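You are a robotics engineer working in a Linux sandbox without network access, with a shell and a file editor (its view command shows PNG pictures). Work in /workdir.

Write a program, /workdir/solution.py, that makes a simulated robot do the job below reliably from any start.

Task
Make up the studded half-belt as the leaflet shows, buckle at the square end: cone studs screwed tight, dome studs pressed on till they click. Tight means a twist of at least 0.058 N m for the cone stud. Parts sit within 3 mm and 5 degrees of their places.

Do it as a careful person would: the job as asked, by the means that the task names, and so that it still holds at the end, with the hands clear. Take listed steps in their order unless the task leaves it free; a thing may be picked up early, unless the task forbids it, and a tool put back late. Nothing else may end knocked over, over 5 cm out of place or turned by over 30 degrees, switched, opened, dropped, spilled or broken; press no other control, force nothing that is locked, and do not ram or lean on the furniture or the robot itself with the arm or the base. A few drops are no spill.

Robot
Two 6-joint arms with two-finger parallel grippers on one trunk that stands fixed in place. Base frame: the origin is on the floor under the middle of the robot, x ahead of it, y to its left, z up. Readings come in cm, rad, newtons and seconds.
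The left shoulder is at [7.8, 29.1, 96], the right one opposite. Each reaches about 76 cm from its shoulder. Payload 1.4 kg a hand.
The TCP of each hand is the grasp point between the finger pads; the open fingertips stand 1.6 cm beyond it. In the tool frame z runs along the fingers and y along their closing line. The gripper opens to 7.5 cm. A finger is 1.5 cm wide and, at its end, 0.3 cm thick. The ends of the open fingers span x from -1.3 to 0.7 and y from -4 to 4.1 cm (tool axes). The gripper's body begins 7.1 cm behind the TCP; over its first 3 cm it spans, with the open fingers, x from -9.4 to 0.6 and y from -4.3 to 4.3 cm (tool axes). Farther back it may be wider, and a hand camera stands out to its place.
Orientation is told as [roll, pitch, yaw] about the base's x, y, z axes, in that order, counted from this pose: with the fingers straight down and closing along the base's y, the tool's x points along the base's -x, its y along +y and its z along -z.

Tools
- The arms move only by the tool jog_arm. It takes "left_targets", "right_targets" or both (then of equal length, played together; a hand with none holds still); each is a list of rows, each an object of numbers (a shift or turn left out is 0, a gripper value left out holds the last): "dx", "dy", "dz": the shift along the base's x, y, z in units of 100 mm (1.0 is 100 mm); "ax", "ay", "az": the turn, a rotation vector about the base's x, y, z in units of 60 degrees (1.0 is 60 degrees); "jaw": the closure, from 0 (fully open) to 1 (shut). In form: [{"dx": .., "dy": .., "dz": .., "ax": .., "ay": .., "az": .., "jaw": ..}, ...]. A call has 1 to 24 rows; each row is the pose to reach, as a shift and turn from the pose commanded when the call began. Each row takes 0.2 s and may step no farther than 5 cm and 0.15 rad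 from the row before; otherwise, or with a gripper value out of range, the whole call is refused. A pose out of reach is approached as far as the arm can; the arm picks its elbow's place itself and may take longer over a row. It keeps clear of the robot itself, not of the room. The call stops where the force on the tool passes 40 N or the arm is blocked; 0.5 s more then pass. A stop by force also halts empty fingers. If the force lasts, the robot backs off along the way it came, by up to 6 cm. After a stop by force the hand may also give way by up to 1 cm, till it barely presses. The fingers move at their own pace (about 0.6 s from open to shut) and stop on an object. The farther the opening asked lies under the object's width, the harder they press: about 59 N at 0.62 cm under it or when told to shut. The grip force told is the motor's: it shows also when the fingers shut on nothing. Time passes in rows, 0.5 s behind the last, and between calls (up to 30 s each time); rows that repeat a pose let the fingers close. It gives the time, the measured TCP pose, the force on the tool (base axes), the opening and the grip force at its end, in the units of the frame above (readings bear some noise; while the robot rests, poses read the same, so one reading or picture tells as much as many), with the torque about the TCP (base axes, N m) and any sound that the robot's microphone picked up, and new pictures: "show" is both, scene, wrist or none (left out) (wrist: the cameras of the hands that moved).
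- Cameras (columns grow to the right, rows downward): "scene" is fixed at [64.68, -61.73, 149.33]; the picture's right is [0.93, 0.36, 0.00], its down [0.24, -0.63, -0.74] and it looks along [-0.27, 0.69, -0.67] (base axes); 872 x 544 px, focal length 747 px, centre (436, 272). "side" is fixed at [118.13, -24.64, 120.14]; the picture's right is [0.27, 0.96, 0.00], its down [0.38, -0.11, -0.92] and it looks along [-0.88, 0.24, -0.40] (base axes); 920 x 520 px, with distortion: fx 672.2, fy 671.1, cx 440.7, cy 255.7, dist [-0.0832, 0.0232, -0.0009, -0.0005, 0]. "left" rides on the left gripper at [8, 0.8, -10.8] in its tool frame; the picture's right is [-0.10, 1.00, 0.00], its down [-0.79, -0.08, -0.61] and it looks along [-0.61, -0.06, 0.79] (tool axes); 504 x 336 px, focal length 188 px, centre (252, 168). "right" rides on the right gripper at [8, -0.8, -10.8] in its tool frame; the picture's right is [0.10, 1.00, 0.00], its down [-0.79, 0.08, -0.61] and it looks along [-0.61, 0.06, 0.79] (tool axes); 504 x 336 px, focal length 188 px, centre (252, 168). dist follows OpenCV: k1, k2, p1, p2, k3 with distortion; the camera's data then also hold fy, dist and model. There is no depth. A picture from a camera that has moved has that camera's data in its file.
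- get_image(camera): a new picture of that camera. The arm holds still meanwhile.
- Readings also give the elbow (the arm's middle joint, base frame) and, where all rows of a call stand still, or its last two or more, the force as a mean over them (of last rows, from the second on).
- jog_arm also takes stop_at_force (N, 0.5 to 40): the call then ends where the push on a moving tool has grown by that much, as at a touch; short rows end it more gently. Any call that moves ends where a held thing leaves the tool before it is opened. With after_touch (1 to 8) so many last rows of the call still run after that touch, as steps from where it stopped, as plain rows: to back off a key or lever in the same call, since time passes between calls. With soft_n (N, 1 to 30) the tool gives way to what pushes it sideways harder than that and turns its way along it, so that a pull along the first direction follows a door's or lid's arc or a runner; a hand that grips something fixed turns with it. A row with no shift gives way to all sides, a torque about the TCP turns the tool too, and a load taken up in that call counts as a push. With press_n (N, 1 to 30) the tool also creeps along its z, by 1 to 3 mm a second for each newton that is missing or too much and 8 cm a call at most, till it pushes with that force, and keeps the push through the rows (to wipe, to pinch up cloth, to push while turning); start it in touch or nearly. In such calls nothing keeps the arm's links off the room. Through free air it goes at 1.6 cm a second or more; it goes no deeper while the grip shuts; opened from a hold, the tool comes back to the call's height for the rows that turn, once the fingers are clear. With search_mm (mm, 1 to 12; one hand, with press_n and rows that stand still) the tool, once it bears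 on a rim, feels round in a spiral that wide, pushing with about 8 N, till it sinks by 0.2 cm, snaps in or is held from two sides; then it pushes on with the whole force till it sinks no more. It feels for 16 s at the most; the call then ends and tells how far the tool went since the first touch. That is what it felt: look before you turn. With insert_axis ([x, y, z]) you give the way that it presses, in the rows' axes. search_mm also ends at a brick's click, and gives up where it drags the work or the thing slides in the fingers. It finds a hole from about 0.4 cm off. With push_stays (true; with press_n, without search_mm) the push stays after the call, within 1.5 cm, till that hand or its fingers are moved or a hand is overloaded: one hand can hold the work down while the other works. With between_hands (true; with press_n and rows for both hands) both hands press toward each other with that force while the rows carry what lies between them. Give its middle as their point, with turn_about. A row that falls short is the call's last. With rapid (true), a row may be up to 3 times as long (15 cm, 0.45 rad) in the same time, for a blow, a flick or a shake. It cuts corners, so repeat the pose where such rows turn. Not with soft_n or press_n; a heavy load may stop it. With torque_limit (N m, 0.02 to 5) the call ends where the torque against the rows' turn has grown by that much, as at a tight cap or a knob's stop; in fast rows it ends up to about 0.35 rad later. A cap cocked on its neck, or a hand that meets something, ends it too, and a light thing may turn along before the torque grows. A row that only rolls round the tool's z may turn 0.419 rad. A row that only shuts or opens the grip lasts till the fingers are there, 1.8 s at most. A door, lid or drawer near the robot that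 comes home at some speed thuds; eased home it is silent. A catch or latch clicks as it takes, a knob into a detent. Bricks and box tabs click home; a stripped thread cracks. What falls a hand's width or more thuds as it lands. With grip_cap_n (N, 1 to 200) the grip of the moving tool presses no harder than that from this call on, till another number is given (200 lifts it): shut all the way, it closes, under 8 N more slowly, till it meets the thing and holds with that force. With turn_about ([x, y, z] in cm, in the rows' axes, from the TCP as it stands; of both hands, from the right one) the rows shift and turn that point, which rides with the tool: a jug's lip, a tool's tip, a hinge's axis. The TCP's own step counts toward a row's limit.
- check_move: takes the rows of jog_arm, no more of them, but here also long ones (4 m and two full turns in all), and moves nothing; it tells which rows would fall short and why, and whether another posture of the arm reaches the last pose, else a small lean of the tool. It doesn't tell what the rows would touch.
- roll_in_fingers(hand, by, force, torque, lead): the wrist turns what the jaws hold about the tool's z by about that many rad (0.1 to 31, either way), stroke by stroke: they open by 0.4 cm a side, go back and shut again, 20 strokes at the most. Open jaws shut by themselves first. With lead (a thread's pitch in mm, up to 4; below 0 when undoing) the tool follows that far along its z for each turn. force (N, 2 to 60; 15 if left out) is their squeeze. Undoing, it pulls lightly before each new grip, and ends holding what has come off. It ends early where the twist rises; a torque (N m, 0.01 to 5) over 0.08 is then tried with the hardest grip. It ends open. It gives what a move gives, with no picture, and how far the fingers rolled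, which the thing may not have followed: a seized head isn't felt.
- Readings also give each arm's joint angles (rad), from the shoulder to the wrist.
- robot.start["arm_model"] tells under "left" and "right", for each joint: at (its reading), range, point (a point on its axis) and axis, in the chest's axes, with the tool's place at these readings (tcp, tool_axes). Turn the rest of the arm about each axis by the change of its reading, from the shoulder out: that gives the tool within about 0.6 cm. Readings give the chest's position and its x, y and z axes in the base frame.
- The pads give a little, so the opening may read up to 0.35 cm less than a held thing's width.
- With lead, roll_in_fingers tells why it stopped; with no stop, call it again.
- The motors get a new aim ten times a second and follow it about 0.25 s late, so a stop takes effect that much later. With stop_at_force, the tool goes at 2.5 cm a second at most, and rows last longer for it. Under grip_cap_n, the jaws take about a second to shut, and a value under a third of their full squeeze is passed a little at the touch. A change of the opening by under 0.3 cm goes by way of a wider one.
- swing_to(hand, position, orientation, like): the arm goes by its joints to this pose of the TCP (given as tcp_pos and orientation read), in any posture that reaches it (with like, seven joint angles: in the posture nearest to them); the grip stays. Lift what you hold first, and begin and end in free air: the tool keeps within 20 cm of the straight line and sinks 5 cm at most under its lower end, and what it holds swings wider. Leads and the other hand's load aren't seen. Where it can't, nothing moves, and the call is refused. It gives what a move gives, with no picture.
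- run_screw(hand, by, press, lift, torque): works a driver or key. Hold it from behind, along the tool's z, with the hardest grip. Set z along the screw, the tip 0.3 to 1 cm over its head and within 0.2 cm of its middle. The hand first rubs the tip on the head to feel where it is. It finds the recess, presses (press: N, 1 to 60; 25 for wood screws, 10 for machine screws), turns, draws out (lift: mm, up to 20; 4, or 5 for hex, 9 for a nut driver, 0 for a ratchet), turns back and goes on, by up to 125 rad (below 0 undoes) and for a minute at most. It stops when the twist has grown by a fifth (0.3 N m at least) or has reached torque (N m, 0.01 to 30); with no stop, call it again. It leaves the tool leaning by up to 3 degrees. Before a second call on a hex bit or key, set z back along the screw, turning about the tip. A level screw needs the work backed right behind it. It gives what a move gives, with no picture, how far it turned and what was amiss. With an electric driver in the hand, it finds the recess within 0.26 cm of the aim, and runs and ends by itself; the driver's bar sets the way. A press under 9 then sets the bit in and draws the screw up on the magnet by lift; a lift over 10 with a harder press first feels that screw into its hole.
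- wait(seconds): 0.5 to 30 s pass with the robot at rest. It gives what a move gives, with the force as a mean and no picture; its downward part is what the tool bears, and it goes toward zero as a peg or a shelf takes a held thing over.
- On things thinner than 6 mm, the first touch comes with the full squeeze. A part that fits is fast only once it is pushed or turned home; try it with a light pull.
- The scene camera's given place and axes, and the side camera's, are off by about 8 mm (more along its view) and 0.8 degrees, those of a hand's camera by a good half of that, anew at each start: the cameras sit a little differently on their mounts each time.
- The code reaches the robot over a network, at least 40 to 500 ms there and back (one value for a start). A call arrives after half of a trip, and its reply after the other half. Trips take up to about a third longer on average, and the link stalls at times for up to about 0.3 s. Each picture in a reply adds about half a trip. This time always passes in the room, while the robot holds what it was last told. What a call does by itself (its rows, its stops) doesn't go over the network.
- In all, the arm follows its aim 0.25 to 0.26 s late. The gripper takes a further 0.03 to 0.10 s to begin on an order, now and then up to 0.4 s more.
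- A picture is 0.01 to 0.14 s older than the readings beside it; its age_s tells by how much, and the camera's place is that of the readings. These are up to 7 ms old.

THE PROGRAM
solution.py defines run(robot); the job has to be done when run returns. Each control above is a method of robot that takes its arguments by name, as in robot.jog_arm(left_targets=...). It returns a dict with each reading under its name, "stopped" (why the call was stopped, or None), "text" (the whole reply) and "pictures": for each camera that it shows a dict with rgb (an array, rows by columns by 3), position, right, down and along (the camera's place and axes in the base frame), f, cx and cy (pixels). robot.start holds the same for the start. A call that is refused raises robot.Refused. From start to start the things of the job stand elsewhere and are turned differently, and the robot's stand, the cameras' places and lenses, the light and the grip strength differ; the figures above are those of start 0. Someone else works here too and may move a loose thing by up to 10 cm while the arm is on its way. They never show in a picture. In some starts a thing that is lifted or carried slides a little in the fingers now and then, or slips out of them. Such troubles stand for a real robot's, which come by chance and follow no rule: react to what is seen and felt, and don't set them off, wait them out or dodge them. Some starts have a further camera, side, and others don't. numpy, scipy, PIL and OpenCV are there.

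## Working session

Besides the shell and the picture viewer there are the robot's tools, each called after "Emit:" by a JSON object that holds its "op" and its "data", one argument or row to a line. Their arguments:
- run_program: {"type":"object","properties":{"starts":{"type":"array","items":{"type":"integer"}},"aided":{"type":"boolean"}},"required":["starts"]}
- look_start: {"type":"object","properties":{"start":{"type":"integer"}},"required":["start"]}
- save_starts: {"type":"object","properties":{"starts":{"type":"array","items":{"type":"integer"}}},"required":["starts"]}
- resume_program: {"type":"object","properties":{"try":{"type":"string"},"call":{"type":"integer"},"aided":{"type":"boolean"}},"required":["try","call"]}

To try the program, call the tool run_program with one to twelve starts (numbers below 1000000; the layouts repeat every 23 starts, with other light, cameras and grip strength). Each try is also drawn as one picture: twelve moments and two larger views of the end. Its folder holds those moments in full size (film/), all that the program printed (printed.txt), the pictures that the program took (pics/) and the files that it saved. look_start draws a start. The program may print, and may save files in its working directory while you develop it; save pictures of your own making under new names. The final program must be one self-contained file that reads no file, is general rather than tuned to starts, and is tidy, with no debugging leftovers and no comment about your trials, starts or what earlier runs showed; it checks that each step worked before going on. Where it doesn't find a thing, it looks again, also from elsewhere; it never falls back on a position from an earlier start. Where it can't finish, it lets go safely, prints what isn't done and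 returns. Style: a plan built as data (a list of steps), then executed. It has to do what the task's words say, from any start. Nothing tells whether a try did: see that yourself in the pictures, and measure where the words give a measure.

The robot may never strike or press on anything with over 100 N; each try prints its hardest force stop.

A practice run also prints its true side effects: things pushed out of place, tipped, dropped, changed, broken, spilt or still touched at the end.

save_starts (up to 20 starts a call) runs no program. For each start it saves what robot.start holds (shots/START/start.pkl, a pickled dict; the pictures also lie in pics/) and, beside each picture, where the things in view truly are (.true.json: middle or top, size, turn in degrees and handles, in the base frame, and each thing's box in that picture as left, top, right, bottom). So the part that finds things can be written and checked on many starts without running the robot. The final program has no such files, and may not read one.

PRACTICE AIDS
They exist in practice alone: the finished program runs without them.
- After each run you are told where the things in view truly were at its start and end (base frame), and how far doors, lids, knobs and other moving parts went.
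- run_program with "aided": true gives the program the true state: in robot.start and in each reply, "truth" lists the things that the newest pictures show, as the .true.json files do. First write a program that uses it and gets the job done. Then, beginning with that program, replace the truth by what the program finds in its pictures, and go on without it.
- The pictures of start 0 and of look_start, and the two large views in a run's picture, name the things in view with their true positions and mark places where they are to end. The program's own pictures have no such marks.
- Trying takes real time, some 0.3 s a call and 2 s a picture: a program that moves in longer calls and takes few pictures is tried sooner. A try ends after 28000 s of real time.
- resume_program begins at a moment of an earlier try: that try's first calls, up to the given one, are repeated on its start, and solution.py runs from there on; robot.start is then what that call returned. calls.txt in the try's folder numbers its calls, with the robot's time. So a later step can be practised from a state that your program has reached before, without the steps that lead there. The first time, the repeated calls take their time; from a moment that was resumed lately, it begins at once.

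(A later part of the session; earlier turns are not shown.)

```bash
cd /workdir/src; cat skills.py
```

```text
from grasp import *

# ---------------------------------------------------------------- handling the parts

LIGHT_GRIP, CARRY_GRIP, FULL_GRIP, HOLD_DOWN = 12, 25, 200, 8  # N
TIGHT_TWIST, PROOF_TWIST, WRIST_FRICTION = 0.11, 0.08, 0.1  # N m; the task asks for 0.058 at least
THREAD_PITCH, THREAD_TURNS = 0.08, 5.9


def close_in(bench, arm, thing, grip, shift=0.0):
    """Brings the open fingers to a grip on a thing, by sight."""
    bench.make_way(arm)
    arm.travel((thing @ grip).shifted(shift + 2.5 * UP), grip.opening, show="wrist")
    bench.expect(arm, thing, 0.3, 2)
    for attempt in range(4):
        arm.settle((thing @ grip).shifted(shift), (0.2, 0.2, 0.1))
        bench.expect(arm, thing, 0.1, 1)
        if arm.touching:
            shift = shift + np.clip(arm.tips_off((thing @ grip).shifted(shift))[2] + 0.08, 0.08, 0.3) * UP
        off = arm.tips_off((thing @ grip).shifted(shift))
        if not arm.touching and norm(off / [0.25, 0.25, 0.13]) < 1 + 0.2 * attempt:
            return
    if arm.touching or norm(off) > 0.35:
        raise Trouble(f"the fingers did not get to the {thing.kind}")


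def close_on(arm, thing, grip, force):
    arm.set_jaws(0, force)
    if abs(arm.opening - grip.width + 0.1) > 0.35:
        arm.set_jaws(grip.opening)
        raise Trouble(f"the fingers did not close on the {thing.kind}")


def take_up(bench, thing, carry):
    arm, grip, scoop = carry.arm, carry.grip, isinstance(carry.grip, Scoop)
    thing.move_to(carry.start)
    close_in(bench, arm, thing, grip, -1.5 * thing.R @ grip.inward if scoop else 0.0)
    if scoop:
        arm.slide((thing @ grip).p - arm.tool.p, 0.4)
        arm.slide(0.7 * ((thing @ grip).p - arm.tool.p))
        arm.set_jaws(0, LIGHT_GRIP)
        arm.along(edge_arc(arm, thing, grip, 0, grip.slope - 0.8 / grip.span))
        thing.move_to(thing @ grip.raised(grip.slope))
    close_on(arm, thing, grip, CARRY_GRIP)
    middle = thing.at([grip.point[0], 0, PINCH[thing.kind][1] / 2])
    thing.move_to(thing.shifted(-arm.tool.local(middle)[1] * arm.tool.R[:, 1]))
    arm.hold(thing, carry)
    arm.slide(1.2 * UP, 0.5)


def edge_arc(arm, lying, scoop, first, last):
    """Tool poses that follow a part's near edge while it tilts about its far edge from one angle to another."""
    edge = [(lying @ scoop.raised(angle)).at(-scoop.span / 2 * scoop.inward) for angle in np.linspace(first, last, 7)]
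    return [arm.tool.shifted(point - edge[0]) for point in edge[1:]]


def set_down(bench, carry):
    """Lays the held part on a free spot of the bench or on its rest."""
    arm, grip, scoop = carry.arm, carry.grip, isinstance(carry.grip, Scoop)
    landing = carry.end @ grip.raised(grip.slope) if scoop else carry.end
    arm.travel(arm.placing(landing).shifted(2.5 * UP), show="wrist")
    bench.look(arm)
    goal = arm.placing(landing)
    height = min(arm.lowest(goal), arm.lowest(goal, [arm.held]) - carry.end.p[2])
    arm.approach(goal.shifted((0.7 - height) * UP))
    arm.lower(goal.shifted((0.03 - height) * UP))
    thing = arm.release()
    thing.move_to(carry.end)
    thing.cov = flat(1.0, 6, thing)
    arm.set_jaws(grip.opening)
    if scoop:
        arm.along(edge_arc(arm, thing, grip, grip.slope - 0.8 / grip.span, np.arcsin(REST_TOP / grip.span)))
        arm.slide(-2 * thing.R @ grip.inward, 0.4)
    arm.slide(3 * UP, show="wrist")
    bench.expect(arm, thing)


def draw_near(bench, thing, rest, pull):
    """Slides a rest over the bench, with the part that lies on it."""
    arm, lying = pull.arm, rest.inverse() @ thing
    close_in(bench, arm, rest, pull.grip)
    close_on(arm, rest, pull.grip, LIGHT_GRIP)
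    change = pull.end @ pull.grip - pull.start @ pull.grip
    arm.along([arm.tool.moved(share * change, arm.tool.p) for share in np.linspace(0.1, 1, 10)])
    arm.set_jaws(pull.grip.opening)
    rest.move_to(pull.end.shifted((arm.tool.p - (pull.end @ pull.grip).p) * [1, 1, 0]))
    thing.move_to(rest @ lying)
    rest.cov = flat(0.5, 3, rest)
    arm.slide(3 * UP + 0.1 * change[:3], show="wrist")
    bench.expect(arm, thing, 0.5, 3)
    say('   pulled', pull.end.p, pull.end.yaw / DEG, thing.p, thing.yaw / DEG, thing.match, rest.p, rest.yaw / DEG, rest.match, truth(bench, thing))


def line_up(bench, arm, place):
    """Steers the held part to a pose in the backing strap's frame."""
    thing = arm.held
    for attempt in range(10):
        arm.settle(arm.placing(bench.strap @ place), (0.08, 0.08, 0.3))
        bench.expect(arm, bench.strap)
        if norm(misfit(thing, bench.strap @ place) / [0.08, 0.08, 0.35]).max() < 1 + 0.15 * attempt:
            return
    raise Trouble(f"the {thing.kind} could not be lined up")


def thread_on(bench, arm, seat):
    """Lowers the held part over its posts as far as the fingers let it go."""
    thing = arm.held
    top = max(top for x, top in zip(POSTS, POST_TOPS) if abs(x - seat.p[0]) < OUTER_HOLES.get(thing.kind, 0) + 1)
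    above = seat.shifted((top + 0.35 - seat.p[2]) * UP)
    lookouts = [(0, 5, 2.2), (0, 0, 2.2)] if thing.kind == "face strap" else [(0, 0, 0.9)]
    press, asides = (0.42, [0, 0, 0]) if thing.kind in ROUND else (0.55, [0, 0, 0, *circle(0.13, 0, 4)])
    for aside in asides:
        for lookout in lookouts:
            arm.travel(arm.placing(bench.strap @ above.shifted(lookout)), show="wrist")
            bench.expect(arm, bench.strap, 0.1, 0.5)
        line_up(bench, arm, above.shifted(aside))
        goal = arm.placing(bench.strap @ seat.shifted(aside))
        grip, match, arm.clicked = arm.tool.inverse() @ thing, thing.match, False
        ahead = arm.lower(goal.shifted(max(0, seat.p[2] + 0.1 - arm.lowest(goal, arm.fingers)) * UP), press)
        bench.expect(arm, bench.strap, 0.1, 0.5)
        sunk = top - thing.at(holes(thing.kind))[:, 2].max()
        say('    sunk', sunk, 'ahead', ahead, *misfit(thing, bench.strap @ seat), st(arm))
        if thing.kind != "cone stud" and (arm.clicked or sunk > (0.22 if ahead < press else 0.52)):
            return
        if thing.kind == "cone stud" and bench.hooked(arm):
            return arm.lower(goal, 0.3)
        arm.slide((0.6 + ahead) * UP, 0.3)
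        if thing.kind in ROUND and (norm(thing.p - arm.tool.at(grip.p)) > 0.15 or thing.match < match - 0.25):
            thing.move_to(arm.tool @ grip)
            raise Trouble(f"the {thing.kind} has tipped in the fingers")
        if thing.kind in ROUND and ahead >= press:  # it stood on the post, which tells how far from the camera it is
            sight = thing.p - arm.camera.p
            thing.move_to(thing.shifted(0.7 * sunk * sight / sight[2]))
    raise Trouble(f"the {thing.kind} would not go over its posts")


def press_home(arm):
    """Presses the held dome stud down till it clicks."""
    for _ in range(5):
        if arm.clicked:
            return
        arm.press(5)
    if not arm.clicked:
        arm.press(-25)
        arm.slide(2 * UP, 0.5)
        raise Trouble("the dome stud did not click")


def make_reachable(bench, thing, seat):
    """Moves a part, if need be, till a hand can take it straight to its seat; gives the way to do that."""
    for _ in range(4):
        source, target = Site(bench, thing, thing), Site(bench, thing, (bench.strap @ seat).shifted(1.15 * UP))
        carry = plan_carry(bench, source, target, grips(thing.kind))
        limit = carry.cost - 2 if carry else 60
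        if relay := limit > 4 and plan_relay(bench, thing, source, target, limit):
            take_up(bench, thing, relay)
            set_down(bench, relay)
        elif pull := limit > 7 and plan_pull(bench, thing, target, limit + 2):
            draw_near(bench, thing, *pull)
        else:
            return carry
    return None


def put_on(bench, thing, seat):
    """Fetches a part and puts it on its posts."""
    kind, carry = thing.kind, make_reachable(bench, thing, seat)
    if not carry:
        raise Trouble(f"no hand can take the {kind} to its place")
    arm, seat = carry.arm, bench.strap.inverse() @ carry.end.shifted(-1.15 * UP)
    take_up(bench, thing, carry)
    thread_on(bench, arm, seat)
    if kind == "dome stud":
        press_home(arm)
    if kind == "cone stud":
        seat = seat.shifted(THREAD_TURNS * THREAD_PITCH * UP)
    arm.ease_off()
    arm.release()
    arm.set_jaws(carry.grip.opening)
    arm.slide(2.5 * UP, show="wrist")
    bench.check_seat(arm, thing, seat)


def is_on(bench, thing, seat):
    """Whether a close look shows that a part has got onto its posts already."""
    bench.examine(thing, seat)
    thread = (THREAD_TURNS * THREAD_PITCH) * (thing.kind == "cone stud")
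    if not bench.sits(thing, seat, thread) or thing.kind == "dome stud" and not any(arm.clicked for arm in bench.arms):
        return False
    bench.fix(thing, seat.shifted(np.clip(thing.p[2] - seat.p[2] - 0.15, 0, thread) * UP))
    return True


class Strokes:
    """Turns a cone stud that stands on its post, stroke by stroke. The stud's height keeps count of the turns."""

    def __init__(self, bench, thing, seat):
        self.bench, self.thing, self.seat = bench, thing, seat
        plan = plan_strokes(bench, thing, bench.strap.at(seat.p) + 0.15 * UP)
        if not plan:
            raise Trouble("no hand can turn the cone stud")
        self.arm, self.grip, self.first, self.last = plan
        say('   strokes', self.arm.name, (self.first - self.last) / DEG, 'pitch', 180 - self.grip.tilt / DEG)
        thing.move_to(Pose(thing.p, rot((self.first + self.last) / 2 * UP)))
        close_in(bench, self.arm, thing, self.grip, (seat.p[2] + 0.3 - thing.p[2]) * UP)
        self.lags = np.tile([*self.arm.command - self.arm.joints, 0], (2, 1))

    @property
    def bearing(self):
        middle = (self.first + self.last) / 2
        return middle + (Pose(R=rot(-middle * UP)) @ self.arm.tool @ self.grip.inverse()).yaw

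    @property
    def turns_left(self):
        return (self.thing.p[2] - self.seat.p[2]) / THREAD_PITCH

    @property
    def astray(self):
        return norm(self.arm.tool.p - self.arc(self.bearing)[0].p) > 0.4

    def arc(self, end, step=15 * DEG, lift=0.3):
        angles = np.linspace(self.bearing, end, int(abs(end - self.bearing) / step) + 2)[1:]
        return [Pose(self.bench.strap.at(self.seat.p) + lift * UP, rot(angle * UP)) @ self.grip for angle in angles]

    def swing_back(self, end, look):
        self.arm.sweep(self.arc(end), self.lags[0], self.grip.opening, rapid=True, grip_cap_n=FULL_GRIP,
                       show="wrist" if look else "none")
        if look or self.astray:
            self.bench.expect(self.arm, self.thing, 0.3, 2)
        if self.astray:
            self.arm.settle(self.arc(end)[-1], 0.2)

    def count(self, angle):
        self.thing.move_to(self.thing.shifted(-min(angle / (2 * np.pi), self.turns_left) * THREAD_PITCH * UP))

    def run_down(self):
        """Spins the stud down with light, quick strokes, till it is about to seat."""
        for stroke in range(80):
            if self.turns_left < 0.4 + (self.first - self.last) / (2 * np.pi):
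                return
            self.swing_back(self.first, look=stroke % 4 == 0)
            say('    back', self.arm.tool.p - self.arc(self.bearing)[0].p, end='')
            lift = (self.arm.tool @ self.grip.inverse()).p[2] - self.seat.p[2]
            self.arm.sweep(self.arc(self.last, lift=lift), self.lags[1], self.grip.width - 0.35, HOLD_DOWN / 2, rapid=True)
            if abs(self.arm.opening - self.grip.width) < 0.25:
                self.count(self.first - self.bearing)
            say(' fwd', self.arm.tool.p - self.arc(self.bearing)[0].p, self.turns_left, self.arm.opening, self.arm.push, self.bench.strap.p[:2], self.bench.strap.yaw / DEG)
        raise Trouble("the fingers do not get hold of the cone stud")

    def twist(self, end, limit):
        """Turns while pressing down, so that the belt cannot turn along; tells whether the stud resists beyond a limit."""
        self.arm.press(HOLD_DOWN)
        stopped = self.arm.pressing(self.arc(end, 4 * DEG), HOLD_DOWN, torque_limit=limit)
        say('    twist', limit, stopped, (self.bearing - end) / DEG, self.arm.twist, st(self.arm))
        if stopped:
            return True
        twist = self.arm.twist
        self.arm.press(-HOLD_DOWN)
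        return twist > limit + WRIST_FRICTION

    def tighten(self):
        """Turns on with the full grip till the stud resists, and makes sure that it resists a second time."""
        middle, half = (self.first + self.last) / 2, min((self.first - self.last) / 2, 45 * DEG)
        for _ in range(int((self.turns_left + 2.5) * np.pi / half)):
            self.swing_back(middle + half, look=True)
            self.arm.settle(self.arc(middle + half, lift=0.15)[-1], (0.2, 0.2, 0.12))
            self.arm.set_jaws(0, FULL_GRIP)
            if abs(self.arm.opening - self.grip.width) > 0.3:
                continue
            if self.twist(middle - half, TIGHT_TWIST) and self.twist(self.bearing - 24 * DEG, PROOF_TWIST):
                return
            self.count(2 * half)
        raise Trouble("the cone stud does not get tight")


def screw_tight(bench, thing, seat):
    strokes = Strokes(bench, thing, seat)
    strokes.run_down()
    strokes.tighten()
    strokes.arm.set_jaws(strokes.grip.opening)
    strokes.arm.slide(3 * UP, show="wrist")
    bench.check_seat(strokes.arm, thing, seat)
```

```bash
cd /workdir/src; cat cell.py grasp.py
```

```text
from arm import *

# ---------------------------------------------------------------- the bench and what is on it


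class Bench:
    """Keeps track of the arms and of all things by the cameras."""

    def __init__(self, robot):
        self.robot, self.arms = robot, [Arm(robot, "left"), Arm(robot, "right")]
        self.mat, self.strap = Thing("mat"), Thing("backing strap")
        self.things, self.scene, self.overviews, self.first_poses = [self.mat, self.strap], None, [], {}
        self.strap.cov = flat(0.3, 1, self.strap)

    def in_sight(self):
        return self.things + [thing for arm in self.arms for thing in [arm.tool] + arm.fingers]

    def standing(self):
        return [thing for thing in self.things if all(thing is not arm.held for arm in self.arms)]

    def picture(self, camera):
        return self.robot.get_image(camera=camera)["pictures"][camera]

    def bare(self, points):
        """Whether the bench's top has been seen at some points."""
        seen = np.zeros(len(points), bool)
        for view in [self.scene] + self.overviews:
            uv = view.project(points)
            seen |= view.shows(uv) & (norm(sample(view.colour, uv)[:, :2] - BENCH[:2]) < 0.25)
        return seen.mean() > 0.9

    def room(self, points, *ignored):
        """How near some points come to anything."""
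        return min(thing.distance(points).min() for thing in self.things if thing not in ignored)

    def make_way(self, working=None):
        for arm in self.arms:
            if arm is not working:
                arm.park()

    def survey(self, astray=()):
        """Looks over the bench with the scene camera; forgets what is no longer where it was and finds what is missing."""
        self.make_way()
        picture = self.picture("scene")
        pose = self.scene or find_mat(picture)
        if pose is None:
            raise Trouble("the mat is not to be seen")
        if self.scene is None:
            base = pose @ camera_pose(picture).inverse()
            for arm in self.arms:
                arm.base = Pose(base.inverse().p, rot(-base.yaw * UP)).inverse()
                arm.take(arm.reply)
        self.scene = view = View(picture, pose, self.things)
        for thing in [thing for thing in self.things if thing not in self.strap.riders]:
            if follow(view, thing, thing in (self.mat, self.strap)) < 0.45:
                self.forget(thing)
                if thing in self.things:
                    raise Trouble(f"the {thing.kind} is not to be seen")
        find_kit(view, KIT, astray)
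        self.things = view.things

    def forget(self, thing):
        if thing in self.things[2:]:
            self.things.remove(thing)
            self.set_riders([rider for rider in self.strap.riders if rider is not thing])

    def set_riders(self, riders):
        """Notes which parts are on the backing strap."""
        self.strap.riders, faced = riders, any(rider.kind == "face strap" for rider in riders)
        for rider in riders:
            rider.covered = faced and rider.p[2] < BACKING_TOP + 0.3

    def calibrate(self, arm):
        """Learns where the arm's camera sits and how far off its readings are, from a few looks at the mat."""
        shots, heading, distance = [], arm.heading(self.mat.p), norm(arm.root[:2])
        short = max(10, distance - 39)
        for height, swing, pitch, roll, opening in ((19, 0, -5, 0, 7.5), (15, 35, -12, 10, 4.5), (15, -35, 0, -10, 2.5)):
            axes = tool_axes(heading + swing * DEG, (pitch + 1.2 * short) * DEG, roll * DEG)
            arm.travel(Pose(rot(heading * UP) @ [-short, 0, height], axes), opening, 13, show="wrist")
            shots.append(arm.reply)
        hands = [hand_things(Pose(), reply[arm.name + "_grip_width"], arm.mount) for reply in shots]
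        views = [View(reply["pictures"][arm.name], arm.mount, hand[2:]) for reply, hand in zip(shots, hands)]
        fingers, arm.mount.riders = [finger for view in views for finger in view.things], views
        mount = Unknown(arm.mount, spread((0.3, 0.3, 0.5), 0.45, arm.mount.R))
        align(views, fingers, mount)
        refine(views, fingers, [mount])
        arm.mount.riders = []
        arm.camera.move_to(arm.tool @ arm.mount)
        for reply in shots:
            arm.take(reply)
            self.overviews.append(self.look(arm))

    def measure_load(self, arm, view):
        """Measures how the held part sits. It has slid in the fingers only if that fits the picture clearly better."""
        thing, small = arm.held, arm.held.kind in ROUND
        slid = spread((0.2, 0.04, 0.2), (1.5, 2, 1.5), arm.tool.R)
        refine([view], [thing], [Unknown(thing, spread(0.015, 0.3) if small else slid / 2)], FINE_STAGES[2 * small:])
        for wide in (1, 16):
            if (least := max(0.55, thing.match + (0.15 if small else 0.05))) < (0.95 if wide == 1 else 0.78):
                track(view, thing, wide * slid, least)

    def look(self, arm):
        """Measures the hand, its load and the things around in a picture of the hand's camera."""
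        picture = arm.reply.get("pictures", {}).get(arm.name) or self.picture(arm.name)
        view, standing = View(picture, arm.camera, self.in_sight()), self.standing()
        view.hidden[int(view.centre[1] + 0.27 * view.f):] = 1
        arm.camera.riders = [view]
        hand = Unknown(arm.tool, 2 * arm.doubt())
        loose = [Unknown(thing, thing.cov) for thing in standing if thing.cov.any()]
        unsure = [u for u in loose if np.trace(u.cov[:3, :3]) > 0.25 ** 2]
        sure = [thing for thing in standing if all(thing not in u.pose.family() for u in unsure)]
        if arm.held:
            self.measure_load(arm, view)
        locate([view], sure, hand, 10 if np.trace(hand.cov) > 1 else 3)
        for unknown in unsure:
            align([view], unknown.pose.family(), unknown)
        hand.narrow(2.5)  # what the picture tells only weakly, the readings tell better
        refine([view], standing, [hand] + loose)
        arm.camera.riders = []
        located = matching(standing) > 0.45
        for unknown in loose:
            if located and matching(unknown.pose.family()) > 0.4 and unknown.pose not in self.strap.riders:
                unknown.pose.cov = unknown.cov + flat(0.02, 0.1, unknown.pose)
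            else:
                unknown.step(-unknown.x)
        if not located:
            arm.take(arm.reply)
            raise Trouble("the hand's camera does not show what it should")
        arm.learn(hand.cov)
        return view

    def expect(self, arm, thing, shift=0.0, turn=0.0):
        """Looks for a thing that may have slid by about so many cm and turned by so many degrees."""
        thing = self.strap if thing in self.strap.riders else thing
        thing.cov = thing.cov + flat(shift, turn, thing)
        view = self.look(arm)
        match, in_view = matching(thing.family()), sum(member.shown for member in thing.family()) > 8 * len(thing.family())
        if in_view and match < 0.65 and thing is self.strap and track(view, thing, flat(1.2, 3, thing), max(0.6, match + 0.1)):
            say('    strap refound', match, thing.match, thing.p)
            match = thing.match
        if in_view and match < 0.42:
            raise Trouble(f"the {thing.kind} is not where it should be", thing)
        return view

    def hooked(self, arm):
        """Pulls the held part up by degrees; tells whether the backing strap comes along."""
        lying, start = self.strap.shifted(), arm.held.p
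        arm.slide(1.1 * UP, 0.3)
        try:
            for _ in range(8):
                arm.slide(0.4 * UP, 0.3, show="wrist")
                self.strap.cov = spread((0.15, 0.15, 0.3), (2, 1.5, 0.5))
                self.look(arm)
                upward = np.cross(start - arm.camera.p, np.cross(UP, start - arm.camera.p))
                parted = (arm.held.p - self.strap.at(lying.local(start))) @ upward / upward[2]
                risen = arm.held.p[2] - start[2]
                say('    hooked', risen, parted, matching(self.strap.family()))
                if risen > 0.8 or (risen > 0.3 and parted < 0.35 * risen):
                    break
            return parted < 0.5 * risen
        finally:
            self.strap.move_to(lying)
            self.strap.cov = flat(0.2, 1, self.strap)

    def hover(self, point, distance, swing=0):
        """Has the hand that can do so most easily point at a place from a distance; gives its arm."""
        options = []
        for arm, pitch, share, back in itertools.product(self.arms, range(-20, 51, 10), (1, 0.4), (0, 5, 10, 15)):
            axes = tool_axes(arm.heading(point) + share * swing * DEG, pitch * DEG)
            pose = Pose(point - distance * axes[:, 2] - back * rot(arm.heading(point) * UP)[:, 0], axes)
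            pose = pose.shifted(max(0, 5 - arm.lowest(pose)) * UP)
            options.append((arm.strain(pose) + (pitch / 20) ** 2 + back - 5 * share, arm, pose))
        cost, arm, pose = min(options, key=lambda option: option[0])
        if cost == np.inf:
            raise Trouble("no hand gets near enough to look")
        self.make_way(arm)
        arm.travel(pose, FULL_OPENING, show="wrist")
        return arm

    def choose(self, kind, seat):
        """The unused part of a kind that is nearest to a seat. If none is known, the hands' cameras search the bench."""
        spots, goal = list(itertools.product((0, -18, 16), (-12, 8), [0])), self.strap.at(seat.p)
        while True:
            for thing in sorted(self.things, key=lambda thing: norm(thing.p - goal)):
                if thing.kind == kind and (thing not in self.strap.riders or norm(thing.p - goal) < 1.5):
                    return thing
            if not spots:
                raise Trouble(f"no {kind} is to be found")
            with contextlib.suppress(Trouble):
                view = self.look(self.hover(np.array(spots.pop(0)), 13))
                known = len(view.things)
                find_kit(view, [kind], [kind])
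                self.things += view.things[known:]

    def examine(self, thing, seat):
        """Measures from two sides how a part lies, which may be in its seat."""
        self.set_riders([rider for rider in self.strap.riders if rider is not thing])
        thing.cov, fits = flat(0.3, 2, thing), []
        views = [self.expect(self.hover(thing.p, 6, swing), self.strap, 0.15, 1) for swing in (-25, 25)]
        cov = spread(0.3, 0) if thing.kind in ROUND else spread(0.4, (6, 6, 3))
        for guess, doubt in [(thing.shifted(), cov)] + [(self.strap @ seat, cov / 25)] * int(norm(thing.p - self.strap.at(seat.p)) < 2):
            thing.move_to(guess)
            fits.append((locate(views, [thing], Unknown(thing, doubt), 3, 0.85), thing.shifted()))
        match, pose = max(fits, key=lambda fit: fit[0])
        thing.move_to(pose)
        say('    examined', [round(fit[0], 2) for fit in fits], thing.p, thing.tilt / DEG, truth(self, thing))
        if match < 0.42 and max(tinted(view, thing) for view in views) < 0.75:
            raise Trouble(f"the {thing.kind} is not where it should be", thing)
        level = support(thing, self.things)
        if thing.tilt < 3 * DEG and abs(thing.p[2] - level) < 0.2:
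            thing.move_to(Pose([*thing.p[:2], level], rot(thing.yaw * UP)))
            thing.cov = flat(0.1, 1, thing)

    def sits(self, thing, seat, high=0.0):
        """Whether a part is in its seat, or straight over it by no more than a height."""
        off = misfit(thing, self.strap @ seat)
        if thing.kind not in WIRES and norm(off).max() > OUTER_HOLES.get(thing.kind, 0):
            off = misfit(thing, self.strap @ seat.turned(np.pi * UP, seat.p))
        off[:, 2] -= np.clip(off[:, 2], 0, high)
        return norm(off).max() < 0.3 and thing.tilt < 4 * DEG

    def fix(self, thing, seat):
        """Notes that a part now rides on the backing strap."""
        thing.move_to(self.strap @ seat)
        thing.cov = flat(0.03, 0.3, thing)
        self.set_riders([rider for rider in self.strap.riders if rider is not thing] + [thing])

    def check_seat(self, arm, thing, seat):
        """Makes sure that a part lies where it belongs on the backing strap."""
        self.fix(thing, seat)
        view = self.expect(arm, self.strap, 0.2, 1)
        track(view, thing, spread((0.04, 0.04, 0.25), 0 if thing.kind in ROUND else (2, 2, 0.5)), thing.match + 0.05)
        say('    seat', thing.kind, thing.match, thing.p - self.strap.at(seat.p), thing.tilt / DEG, 'strap', self.strap.p, self.strap.yaw / DEG, truth(self, thing))
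        if thing.match < 0.45 or not self.sits(thing, seat):
            self.examine(thing, seat)
        if not self.sits(thing, seat):
            raise Trouble(f"the {thing.kind} does not sit in its place")
        self.fix(thing, seat)
from cell import *

# ---------------------------------------------------------------- choosing a hand and a grip

# Of each part: its width, the height of its sides, how far down them the fingertips may reach, and where along it
PINCH = {"buckle tab": (3.62, 0.6, (0.8, 0.53), (-1.2, -2.8, 0.6, 2.4)), "ring tab": (3.62, 0.6, (0.8, 0.53), (-0.7, -2.4, 1.0, 2.7)),
         "filler strip": (3.68, 0.6, (0.8, 0.53), (0.0, -0.8, -2.4, 2.4, -4.1)), "face strap": (4.0, 0.35, (0.65, 0.3), (0.0, -1.5, 3.0)),
         "rosette washer": (2.55, 0.29, (0.55, 0.25), (0.0,)), "cone stud": (1.37, 0.75, (0.6,), (0.0,)),
         "dome stud": (1.53, 0.63, (0.48,), (0.0,))}
PAD_OUTLINE = trace([(0.7, 0, -1.3), (0.66, 0, FINGERTIP), (-0.49, 0, FINGERTIP), (-2.8, 0, -1.3)], 0.02)[0]
Carry = namedtuple("Carry", "cost arm grip start end")


class Grip(Pose):
    """The tool's pose in the frame of a part that lies between its fingertips, depth cm from their leading corner."""

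    def __init__(self, point, width, depth, pitch, roll=0, yaw=0, cost=0.0):
        pad = PAD_OUTLINE @ tool_axes(0, pitch * DEG).T
        tip = pad[pad[:, 2] < pad[:, 2].min() + depth]
        pinch = np.array([(tip[:, 0].min() + tip[:, 0].max()) / 2, 0, tip[:, 2].max()]) @ tool_axes(0, pitch * DEG)
        axes = tool_axes(yaw * DEG, pitch * DEG, roll * DEG)
        super().__init__(point - axes @ pinch, axes)
        self.point, self.width, self.opening = np.array(point, float), width, width + 1.2
        self.cost = cost + ((pitch - 10) / 25) ** 2 + max(0, pitch - 46) / 2


class Scoop(Grip):
    """The farthest reaching way to take the filler: the hand lies on its side, one finger under the part's edge."""

    def __init__(self, pitch, roll, yaw, along):
        self.inward = rot(yaw * DEG * UP)[:, 1] * np.sign(roll)
        self.span, self.slope = np.ptp(SHAPES["filler strip"].solids[0].corners @ self.inward), (90 - abs(roll)) * DEG
        middle = 1.1 * (np.sin(self.slope) * self.inward + np.cos(self.slope) * UP)
        point = middle - self.span / 2 * self.inward + along * np.cross(UP, self.inward)
        super().__init__(point, 0.6, 1.2, pitch, roll, yaw, 20 * self.slope ** 2 + 0.2 * self.span)
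        self.opening = 2.2

    def raised(self, angle):
        """The part's pose when its near edge is raised by an angle."""
        return Pose().turned(angle * np.cross(UP, self.inward), self.span / 2 * self.inward)


@functools.cache
def grips(kind, scoops=False):
    """The ways to hold a part, the best first."""
    width, height, depths, places = PINCH[kind]
    slants = [(0, depth, 8 * (depths[0] - depth)) for depth in depths]
    if kind not in ROUND:
        slants += [(roll, max(depths[0], 0.33 + width / 2 * abs(roll) * DEG), 1 + (roll / 8) ** 2)
                   for roll in (-18, -14, -11, -6, 6, 11, 14, 18)]
    ways = itertools.product(slants, range(-30, 51, 4), (0, 180) if kind in WIRES else (0,), places)
    found = [Grip([along, 0, height], width, depth, pitch, roll, yaw, cost + abs(along - places[0]))
             for (roll, depth, cost), pitch, yaw, along in ways]
    if scoops and kind == "filler strip":
        found += [Scoop(*way) for way in itertools.product(range(-20, 41, 10), (-60, -54, 54, 60), (0, 90), (-0.4, 0, 0.4))]
    return sorted(found, key=lambda grip: grip.cost)


class Site:
    """A place where a part is taken or left."""

    def __init__(self, bench, thing, pose):
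        count = 24 if thing.kind in ROUND else 1 if thing.kind in WIRES else 2
        self.poses = [pose @ Pose(R=rot(2 * np.pi * i / count * UP)) for i in range(count)]
        self.near = [other for other in bench.things if other is not thing and other.distance(pose.p) < 20]
        self.skin, self.known = np.vstack([other.at(other.shape.skin()) for other in self.near + [bench.mat]]), {}

    def gap(self, parts):
        corners = np.vstack([part.corners for part in parts])
        skin = self.skin[((self.skin > corners.min(0) - 1.2) & (self.skin < corners.max(0) + 1.2)).all(1)]
        return min([part.distance(skin).min() for part in parts if len(skin)] + [corners[:, 2].min()]
                   + [thing.distance(corners).min() for thing in self.near])

    def crowding(self, arm, pose, grip):
        """What it costs that the hand comes close to the bench or to things."""
        hand, camera, *fingers = hand_things(pose, grip.width, arm.mount) + hand_things(pose, grip.opening, arm.mount)[2:]
        if (body := self.gap([hand, camera])) < 0.3 or self.gap(fingers) < 0.01:
            return np.inf
        beside = self.gap([Thing(finger.kind, finger.shifted(0.4 * UP)) for finger in fingers])
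        return 8 * max(0, 1 - body / 1.2) ** 2 + 8 * max(0, 1 - beside / 0.45) ** 2

    def stance(self, arm, grip):
        """The cost and the one among the part's alike poses at which an arm best holds it here with a grip."""
        if (arm, grip) not in self.known:
            lift = (REST_TOP - self.poses[0].p[2]) * UP * isinstance(grip, Scoop)
            tools, best = [pose.shifted(lift) @ grip for pose in self.poses], (np.inf, None)
            for cost, i in sorted((arm.strain(tool), i) for i, tool in enumerate(tools)):
                if cost < best[0] and (cost := cost + self.crowding(arm, tools[i], grip)) < best[0]:
                    best = (cost, self.poses[i])
            self.known[arm, grip] = best
        return self.known[arm, grip]


def plan_carry(bench, source, target, ways, limit=np.inf):
    """The easiest way to take a part from one site to another, if there is one that costs under a limit."""
    best = None
    for grip, arm in itertools.product(ways, bench.arms):
        if grip.cost < limit and (cost := grip.cost + source.stance(arm, grip)[0]) < limit:
            if (cost := cost + target.stance(arm, grip)[0]) < limit:
                limit, best = cost, Carry(cost, arm, grip, source.stance(arm, grip)[1], target.stance(arm, grip)[1])
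    return best


def free_spots(bench, thing, near, yaws):
    """Poses at which a part would lie on the bare bench with room around it, the nearest to a point first."""
    low, high = (pick(thing.local(thing.corners), 0) for pick in (np.min, np.max))
    outline = np.stack(np.meshgrid(*(np.linspace(low[i] - 1.0, high[i] + 1.0, int(high[i] - low[i]) + 4) for i in (0, 1)), [0.2]), -1).reshape(-1, 3)
    grid = np.array(list(itertools.product(range(-30, 31, 2), range(-26, 21, 2), [0])))
    grid = grid[bench.arms[0].base.local(grid)[:, 0] > 30]
    for point, yaw in itertools.product(grid[np.argsort(norm(grid - near))], yaws):
        spot = Pose(point, rot(yaw * UP))
        points = spot.at(outline)
        if (np.clip(points, *WORK_AREA) == points).all() and bench.room(points, thing) > 0.2 and bench.bare(points):
            yield spot


def plan_relay(bench, thing, source, target, limit):
    """A way to take a part to a free spot from which it is easily taken on, if both cost under a limit."""
    best, between = None, np.mean([arm.root for arm in bench.arms], 0) * 0.2
    for spot in itertools.islice(free_spots(bench, thing, between, np.arange(8) * np.pi / 4), 0, 60, 3):
        site = Site(bench, thing, spot)
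        first = plan_carry(bench, source, site, grips(thing.kind, True), limit)
        onward = first and plan_carry(bench, target, site, grips(thing.kind), limit - first.cost)
        if onward:
            limit, best = first.cost + onward.cost, first
    return best


def plan_pull(bench, thing, target, limit):
    """A way to swing the rest under a part toward the robot by the end of a bar, if that and the carry cost under a limit."""
    best, rests = None, [rest for rest in bench.things if rest.kind in BARS and norm(rest.p - thing.p) < 3]
    for rest, end, angle in itertools.product(rests, (-1, 1), (7 * DEG, 10 * DEG, 14 * DEG)):
        bar, near = end * BARS[rest.kind], np.sign(rest.local(bench.arms[0].base.p)[1])
        swung = rest.turned(near * end * angle * UP, rest.at([-bar, 0, 0]))
        moved, first = Thing(thing.kind, swung @ rest.inverse() @ thing), bench.first_poses.setdefault(thing.kind, rest.shifted())
        skin = np.vstack([swung.at(rest.shape.skin()), moved.at(thing.shape.skin())])
        if norm(swung.p - first.p) < 4 and abs(np.sin(swung.yaw - first.yaw)) < 0.35 and bench.room(skin, rest, thing) > 0.3:
            ways = [Grip([bar, near * (BAR_END + 0.1), REST_TOP], 1.2, 0.85, pitch, 0, -90 * near) for pitch in range(26, 51, 4)]
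            pull = plan_carry(bench, Site(bench, rest, rest), Site(bench, rest, swung), ways, limit - 10 * angle)
            onward = pull and plan_carry(bench, Site(bench, thing, moved), target, grips(thing.kind), limit - 10 * angle - pull.cost)
            if onward:
                limit, best = pull.cost + onward.cost + 10 * angle, (rest, pull)
    return best


def plan_strokes(bench, thing, centre):
    """The arm, the grip and the first and last bearing for the longest easy clockwise stroke about an upright stud."""
    site, worth, best = Site(bench, thing, Pose(centre)), -np.inf, None
    for arm, pitch in itertools.product(bench.arms, range(14, 51, 4)):
        yaws = arm.heading(centre) + np.arange(80, -81, -5) * DEG
        grip = Grip([0, 0, 0.7], PINCH[thing.kind][0], 0.55, pitch)
        tools = [Pose(centre, rot(yaw * UP)) @ grip for yaw in yaws]
        easy = [arm.strain(tool) < 4 and site.crowding(arm, tool, grip) < 2 for tool in tools]
        for fine, run in itertools.groupby(zip(easy, yaws), lambda pair: pair[0]):
            run = [yaw for _, yaw in run]
            if fine and len(run) > 4 and len(run) - 2 * grip.cost > worth:
                worth, best = len(run) - 2 * grip.cost, (arm, grip, run[0], run[-1])
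    return best
```

```bash
cd /workdir/src; cat arm.py
```

```text
from survey import *

# ---------------------------------------------------------------- an arm

FULL_OPENING, FINGERTIP = 7.5, 1.65
LINK_MASSES = np.array([1.5, 1.0, 0.47, 0.4, 0.6])
JOINT_STRIDES = np.array([0.14, 0.07, 0.11, 0.12, 0.25, 0.3])  # rad per row; in faster rows the tool dips
JOINT_STIFFNESS = np.repeat([40000.0, 5000.0], 3)  # N cm / rad
# What is learned about an arm: joint offsets, sag per N m and flex, the root's pose, and a remainder near the last look
ERROR_SPREADS = np.repeat([0.015, 0.05, 0.0015, 0.01, 0.25, 1.8, 0.015, 0.12, 0.005], 3)
JOINT_ERRORS, FLEX, ROOT_ERROR, REMAINDER = slice(15), slice(12, 15), slice(15, 21), slice(21, 27)


class Trouble(Exception):
    """A step did not work, and maybe track of a thing was lost."""

    def __init__(self, what, lost=None):
        super().__init__(what)
        self.lost = lost


def hand_things(pose, opening, mount):
    fingers = [Thing(kind, pose @ Pose([0, side * opening / 2, 0])) for kind, side in (("first finger", -1), ("second finger", 1))]
    return [Thing("hand", pose), Thing("camera", pose @ mount)] + fingers


def unlearned_errors(side):
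    """The covariance of an arm's errors before any look. In a middle posture, the flex makes up for the joints' offsets."""
    root = np.diag(ERROR_SPREADS)
    root[FLEX] -= jacobian(*forward_kinematics(side, [0, 0, 2.1, 1.0, np.pi / 2, 0]))[:3] @ root[:6]
    return root @ root.T


def parking_posture(side, eye):
    """The posture, swung outward no farther than needed, in which an arm hides next to nothing of the bench from an eye."""
    rays = np.array(list(itertools.product(range(28, 73, 4), range(-26, 23, 4), [75]))) - eye
    postures = [np.array([-swing, 0, 1.8, 1.35, np.pi / 2, 0]) for swing in (0.45, 1.0, 1.6, 2.4)]
    limbs = [trace(forward_kinematics(side, q)[1][1:5], 3, closed=False)[0] for q in postures]
    limbs = [np.vstack([points, points[-1] - 8 * UP, points[-1] - 16 * UP]) - eye for points in limbs]
    hidden = [np.mean(norm(np.cross(rays[:, None], points)).min(1) < 7 * norm(rays)) for points in limbs]
    return postures[np.argmin(hidden + 0.02 * np.arange(4))]


class Arm:
    """One arm. Its poses are true poses in the work frame; its readings' errors are learned from pictures."""

    def __init__(self, robot, name):
        self.robot, self.name, self.side = robot, name, 1 if name == "left" else -1
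        self.base, self.held, self.lead, self.last_seen = Pose(), None, np.zeros(6), np.zeros(6)
        self.errors, self.errors_cov, self.clicked = np.zeros_like(ERROR_SPREADS), unlearned_errors(self.side), False
        self.mount = self.read_pose(robot.start).inverse() @ camera_pose(robot.start["pictures"][name])
        self.tool, self.camera, *self.fingers = hand_things(Pose(), FULL_OPENING, self.mount)
        self.tool.riders = [self.camera] + self.fingers
        self.take(robot.start)
        self.command = self.joints
        self.home = parking_posture(self.side, robot.start["pictures"]["scene"]["position"])
        self.reserve, self.awkward = 0.36, []  # cm of reach left unused; postures in which there was trouble

    def read_pose(self, reply):
        return Pose(reply[self.name + "_tcp_pos"], Rotation.from_euler("xyz", reply[self.name + "_orientation"]).as_matrix() @ DOWN)

    def take(self, reply):
        self.reply, self.opening = reply, reply[self.name + "_grip_width"]
        self.push, self.twist = reply[self.name + "_wrist_force"][2], reply[self.name + "_torque"][2]
        self.joints = inverse_kinematics(self.side, self.read_pose(reply))[0]
        self.tool.move_to(self.model(self.joints)[0])
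        for finger, side in zip(self.fingers, (-1, 1)):
            finger.move_to(self.tool @ Pose([0, side * self.opening / 2, 0]))

    def error_terms(self, q):
        """How each joint's error depends on the learned values, the true base, and the local remainder's weight."""
        pose, points, axes = forward_kinematics(self.side, q)
        centres = np.vstack([(points[1:4] + points[2:5]) / 2, points[5] + np.outer([3.5, 8.0], pose.R[:, 2])])
        moments = np.cross(centres - points[:, None], -0.0981 * UP) * LINK_MASSES[:, None]
        load = np.triu(np.einsum("jlk,jk->jl", moments, axes), -1).sum(1)
        J = jacobian(pose, points, axes) * np.repeat([[1], [100]], 3, 0)
        flex = np.linalg.solve(J @ J.T + np.eye(6), J)[:3].T
        base = self.base.moved(self.errors[ROOT_ERROR], self.root)
        return np.hstack([np.eye(6), np.diag(load), flex]), base, np.exp(-norm(q - self.last_seen))

    def model(self, q):
        """The true tool pose at some joint readings, and its derivative by the learned values."""
        terms, base, nearness = self.error_terms(q)
        pose, points, axes = forward_kinematics(self.side, q + terms @ self.errors[JOINT_ERRORS])
        pose, points, axes = base @ pose, base.at(points), axes @ base.R.T
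        by_base = np.eye(6)
        by_base[:3, 3:] = np.cross(np.eye(3), pose.p - points[0]).T
        slopes = np.hstack([jacobian(pose, points, axes) @ terms, by_base, nearness * np.eye(6)])
        return pose.moved(nearness * self.errors[REMAINDER], pose.p), slopes

    def solve(self, pose, rounds=4):
        """The joint readings that bring the tool to a true pose, and how many cm inside its reach that is."""
        aim = pose
        for left in range(rounds, -1, -1):
            q, spare = inverse_kinematics(self.side, self.base.inverse() @ aim, self.reserve, self.errors[FLEX])
            if left:
                beyond = max(0, self.reserve - spare) * self.base.R @ rot(-self.side * q[0] * UP)[:, 0]
                aim = aim.moved(pose - self.model(q)[0].shifted(beyond), aim.p)
        room = np.minimum(q - JOINT_RANGE[:, 0], JOINT_RANGE[:, 1] - q).min()
        return q, min(spare - self.reserve, 10 * room - 0.4)

    def doubt(self):
        """Moves the remainder to the present posture; gives the covariance of the tool's pose there."""
        fade = np.ones_like(self.errors)
        fade[REMAINDER] = self.error_terms(self.joints)[2]
        self.errors, self.last_seen = self.errors * fade, self.joints
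        fade[REMAINDER] *= 0.9
        self.errors_cov = self.errors_cov * np.outer(fade, fade) + np.diag((1 - fade ** 2) * ERROR_SPREADS ** 2)
        J = self.model(self.joints)[1]
        return J @ self.errors_cov @ J.T + spread(0.12, 0.4)

    def learn(self, cov):
        """Takes in that the tool has been seen at its present pose, with this covariance."""
        before = self.errors
        for _ in range(3):
            pose, J = self.model(self.joints)
            gain = self.errors_cov @ J.T @ np.linalg.inv(J @ self.errors_cov @ J.T + 3 * cov + spread(0.02, 0.08))
            self.errors = before + gain @ (self.tool - pose + J @ (self.errors - before))
        self.errors_cov = self.errors_cov - gain @ J @ self.errors_cov
        self.errors[REMAINDER] += self.tool - self.model(self.joints)[0]

    def jog(self, path, opening=None, **options):
        """Commands the joints along a path; tells whether a torque limit stopped it."""
        steps, pace = [self.command], 2.3 if options.get("rapid") else 1
        for q in np.clip(path, *JOINT_RANGE.T):
            marks = [forward_kinematics(self.side, mark)[0] for mark in np.linspace(steps[-1], q, 5)]
            strides = norm(np.reshape([b - a for a, b in zip(marks, marks[1:])], (4, 2, 3)))
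            rows = max((4 * strides / [3.8, 0.125]).max() / pace, (np.abs(q - steps[-1]) / JOINT_STRIDES).max())
            steps += list(np.linspace(steps[-1], q, int(rows) + 2)[1:])
        show = options.pop("show", "none")
        for first in range(0, len(steps) - 1, 24):
            part = np.array(steps[first:first + 25])
            start, *poses = (forward_kinematics(self.side, q)[0] for q in part)
            rows = [dict(zip(("dx", "dy", "dz", "ax", "ay", "az"),
                             np.r_[(pose.p - start.p) / 10, rotvec(pose.R @ start.R.T) / (60 * DEG)].tolist())) for pose in poses]
            if opening is not None:
                rows[0]["jaw"] = float(np.clip(1 - opening / FULL_OPENING, 0, 1))
            reply = self.robot.jog_arm(**{self.name + "_targets": rows}, **options,
                                       show=show if first + 25 >= len(steps) else "none")
            self.take(reply)
            short = "out of reach" in reply["text"]
            self.command = self.joints if reply["stopped"] or short else part[-1]
            self.clicked |= bool(re.search("heard:.*(snap|click)", reply["text"]))
            if self.held and (self.opening < 0.15 or "left the tool" in reply["text"]):
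                raise Trouble(f"the {self.held.kind} slipped out of the fingers", self.release())
            if short:
                raise Trouble(f"the {self.name} arm fell short of a pose")
            if reply["stopped"] and "torque" not in reply["stopped"]:
                if (spare := self.solve(self.tool)[1]) < 0.9:  # near full stretch, the joints' friction reads as a great force
                    self.reserve += max(spare, 0) + 0.25
                    self.jog([self.solve(self.tool)[0]])
                raise Trouble(reply["stopped"])
            if reply["stopped"]:
                return True
        return False

    def hold(self, thing, carry):
        self.held, self.carry = thing, carry
        self.tool.riders.append(thing)

    def release(self):
        thing, self.held = self.held, None
        self.tool.riders.remove(thing)
        return thing

    def placing(self, pose):
        """The tool pose that gives the held part a pose."""
        return pose @ self.held.inverse() @ self.tool

    def lowest(self, pose, parts=()):
        """How high the lowest point of some parts, or of the whole hand and its load, would be at a tool pose."""
        return min((pose @ self.tool.inverse()).at(thing.corners)[:, 2].min() for thing in parts or self.tool.family())

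    def along(self, poses, opening=None, **options):
        """Moves through poses that are meant relative to where the tool now is."""
        lag = self.command - self.solve(self.tool)[0]
        return self.jog([self.solve(pose)[0] + lag for pose in poses], opening, **options)

    def slide(self, shift, step=1.0, opening=None, **options):
        count = int(norm(shift) / step) + 1
        return self.along([self.tool.shifted(shift * (i + 1) / count) for i in range(count)], opening, **options)

    def set_jaws(self, opening, force=200, **options):
        return self.jog([self.command], opening, grip_cap_n=force, **options)

    def pressing(self, poses, force, **options):
        """Moves through poses while the fingertips press straight down with about a force, which they must already do."""
        path = [self.solve(pose)[0] for pose in [self.tool] + poses]
        path = [q + force * self.give(q) for q in path]
        return self.jog(path[1:] + (self.command - path[0]), **options)

    def give(self, q):
        """How far the command must lead each joint for the fingertips to press straight down with 1 N."""
        pose, points, axes = forward_kinematics(self.side, q)
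        return np.cross(pose.at(FINGERTIP * UP) - points, axes)[:, 2] / JOINT_STIFFNESS

    def press(self, force):
        """Changes the downward push by about so many newtons."""
        self.jog([self.command + share * force * self.give(self.joints) for share in (0.5, 1)])

    def sweep(self, poses, lag, opening, force=0.0, **options):
        """Sets the jaws and moves through poses, pressing down with a force.

        lag learns, for the next such move, how far the command must lead the joints and the force at its end.
        """
        now = self.command - self.solve(self.tool)[0]
        shares = np.sqrt(np.linspace(0, 1, len(poses) + 1)[1:])
        path = [self.solve(pose)[0] + now + share * (lag[:6] - now) for pose, share in zip(poses, shares)]
        path = [q + (force + share * lag[6]) * self.give(q) for q, share in zip(path, shares)]
        self.jog([self.command] + path, opening, **options)
        if norm(self.tool.p - poses[-1].p) > 1.2:
            raise Trouble("something holds the hand off its way")
        end = poses[-1]
        if force:
            lag[:6], lag[6] = 0.75 * lag[:6], np.clip(lag[6] + 0.4 * (force - self.push), -8, 8)
            end = end.shifted((self.tool.p - end.p) * UP)
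        lag[:6] += 0.6 * (self.solve(end)[0] - self.joints)

    def approach(self, goal, before=(), opening=None, **options):
        """Comes down to a pose slowly and always in the same way, so that friction and backlash repeat themselves."""
        path = [self.solve(goal.shifted(height * UP))[0] + self.lead - [aside, 0, 0, 0, 0, 0]
                for height, aside in zip(np.linspace(1, 0, 6), (0.009, 0.005, 0.002, 0, 0, 0))]
        self.jog([*before, *path], opening, **options)
        if not self.touching:
            change = self.command - self.joints - self.lead
            self.lead = self.lead + change * (0.6 if norm(self.tool.p - goal.p) < 0.15 else 1)

    def settle(self, goal, within):
        """Repeats the approach till the readings have the fingertips at a pose, or on something in their way."""
        for attempt in range(4):
            self.approach(goal)
            if self.touching or norm(self.tips_off(goal) / within) < 1 + 0.2 * attempt:
                break

    def tips_off(self, goal):
        return self.tool.at(FINGERTIP * UP) - goal.at(FINGERTIP * UP)

    def lower(self, goal, press=0.55):
        """Goes on down to a pose in short steps; gives up where the command is press cm ahead of the tool."""
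        aim = height = self.tool.p[2] - goal.p[2]
        while height > 0.08 and height - aim < press:
            aims = aim - np.clip(height, 0.15, 0.3) * np.array([0.5, 1])
            self.jog([self.solve(goal.shifted(a * UP))[0] + self.lead for a in aims])
            aim, height = aims[-1], self.tool.p[2] - goal.p[2]
        return height - aim

    def ease_off(self):
        """Rises till the hand hardly presses any more."""
        for _ in range(4):
            if self.push > 2.5:
                self.slide(self.push / 20 * UP)

    def travel(self, goal, opening=None, clear=4.8, **options):
        """Goes to a pose, keeping the hand and its load so high above the bench on the way."""
        ends = [self.solve(pose)[0] for pose in (self.tool, goal)]
        marks = np.linspace(*ends, int(np.abs(ends[1] - ends[0]).max() / 0.12) + 2)
        poses = [self.model(q)[0] for q in marks]
        lifts = [max(0, clear - self.lowest(pose), 5 - 2 * self.leaflet_gap(pose, q)) for pose, q in zip(poses, marks)]
        lifts[-1] = max(lifts[-1], 1.5)
        path = [self.solve(pose.shifted(lift * UP))[0] for pose, lift in zip(poses, lifts)]
        self.command, self.lead = self.command - self.lead, np.zeros(6)
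        self.approach(goal, path[:1] + path, opening, **options)

    def park(self):
        """Draws the arm back to its own side, out of the other's way and the scene camera's."""
        start, home = (forward_kinematics(self.side, q)[0] for q in (self.command, self.home))
        if norm(start.p - home.p) > 3:
            lifted = start.shifted(np.clip(home.p[2] - 12 - start.p[2], 0, 6) * UP)
            self.jog([inverse_kinematics(self.side, lifted, 1.5)[0], self.home])

    def leaflet_gap(self, pose, q):
        """How much room the motor that sticks out from the wrist has to the leaflets."""
        read, points, axes = forward_kinematics(self.side, q)
        return LEAFLET.local(pose.at(read.local(points[4] + 7 * self.side * axes[4])))[2] - 4

    def strain(self, pose):
        """What it costs to work at a pose; endless where the arm cannot."""
        q, spare = self.solve(pose, 2)
        if spare < 0.04 or (spare := min(spare, trunk_gap(self.side, q))) < 0.04:
            return np.inf
        shunned = sum(3 * np.exp(-(norm(q - other) / 0.4) ** 2) for other in self.awkward)
        cramped = 2 * max(0, 2.15 - spare) ** 2 + 0.15 * max(0, 3 - self.leaflet_gap(pose, q)) ** 2
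        return cramped + 0.2 * q[5] ** 2 + 0.2 * (q[4] - np.pi / 2) ** 2 + shunned

    @property
    def touching(self):
        return self.push > 7.5

    @property
    def root(self):
        return self.base.at(arm_root(self.side))

    def heading(self, point):
        return bearing(point - self.root)
```

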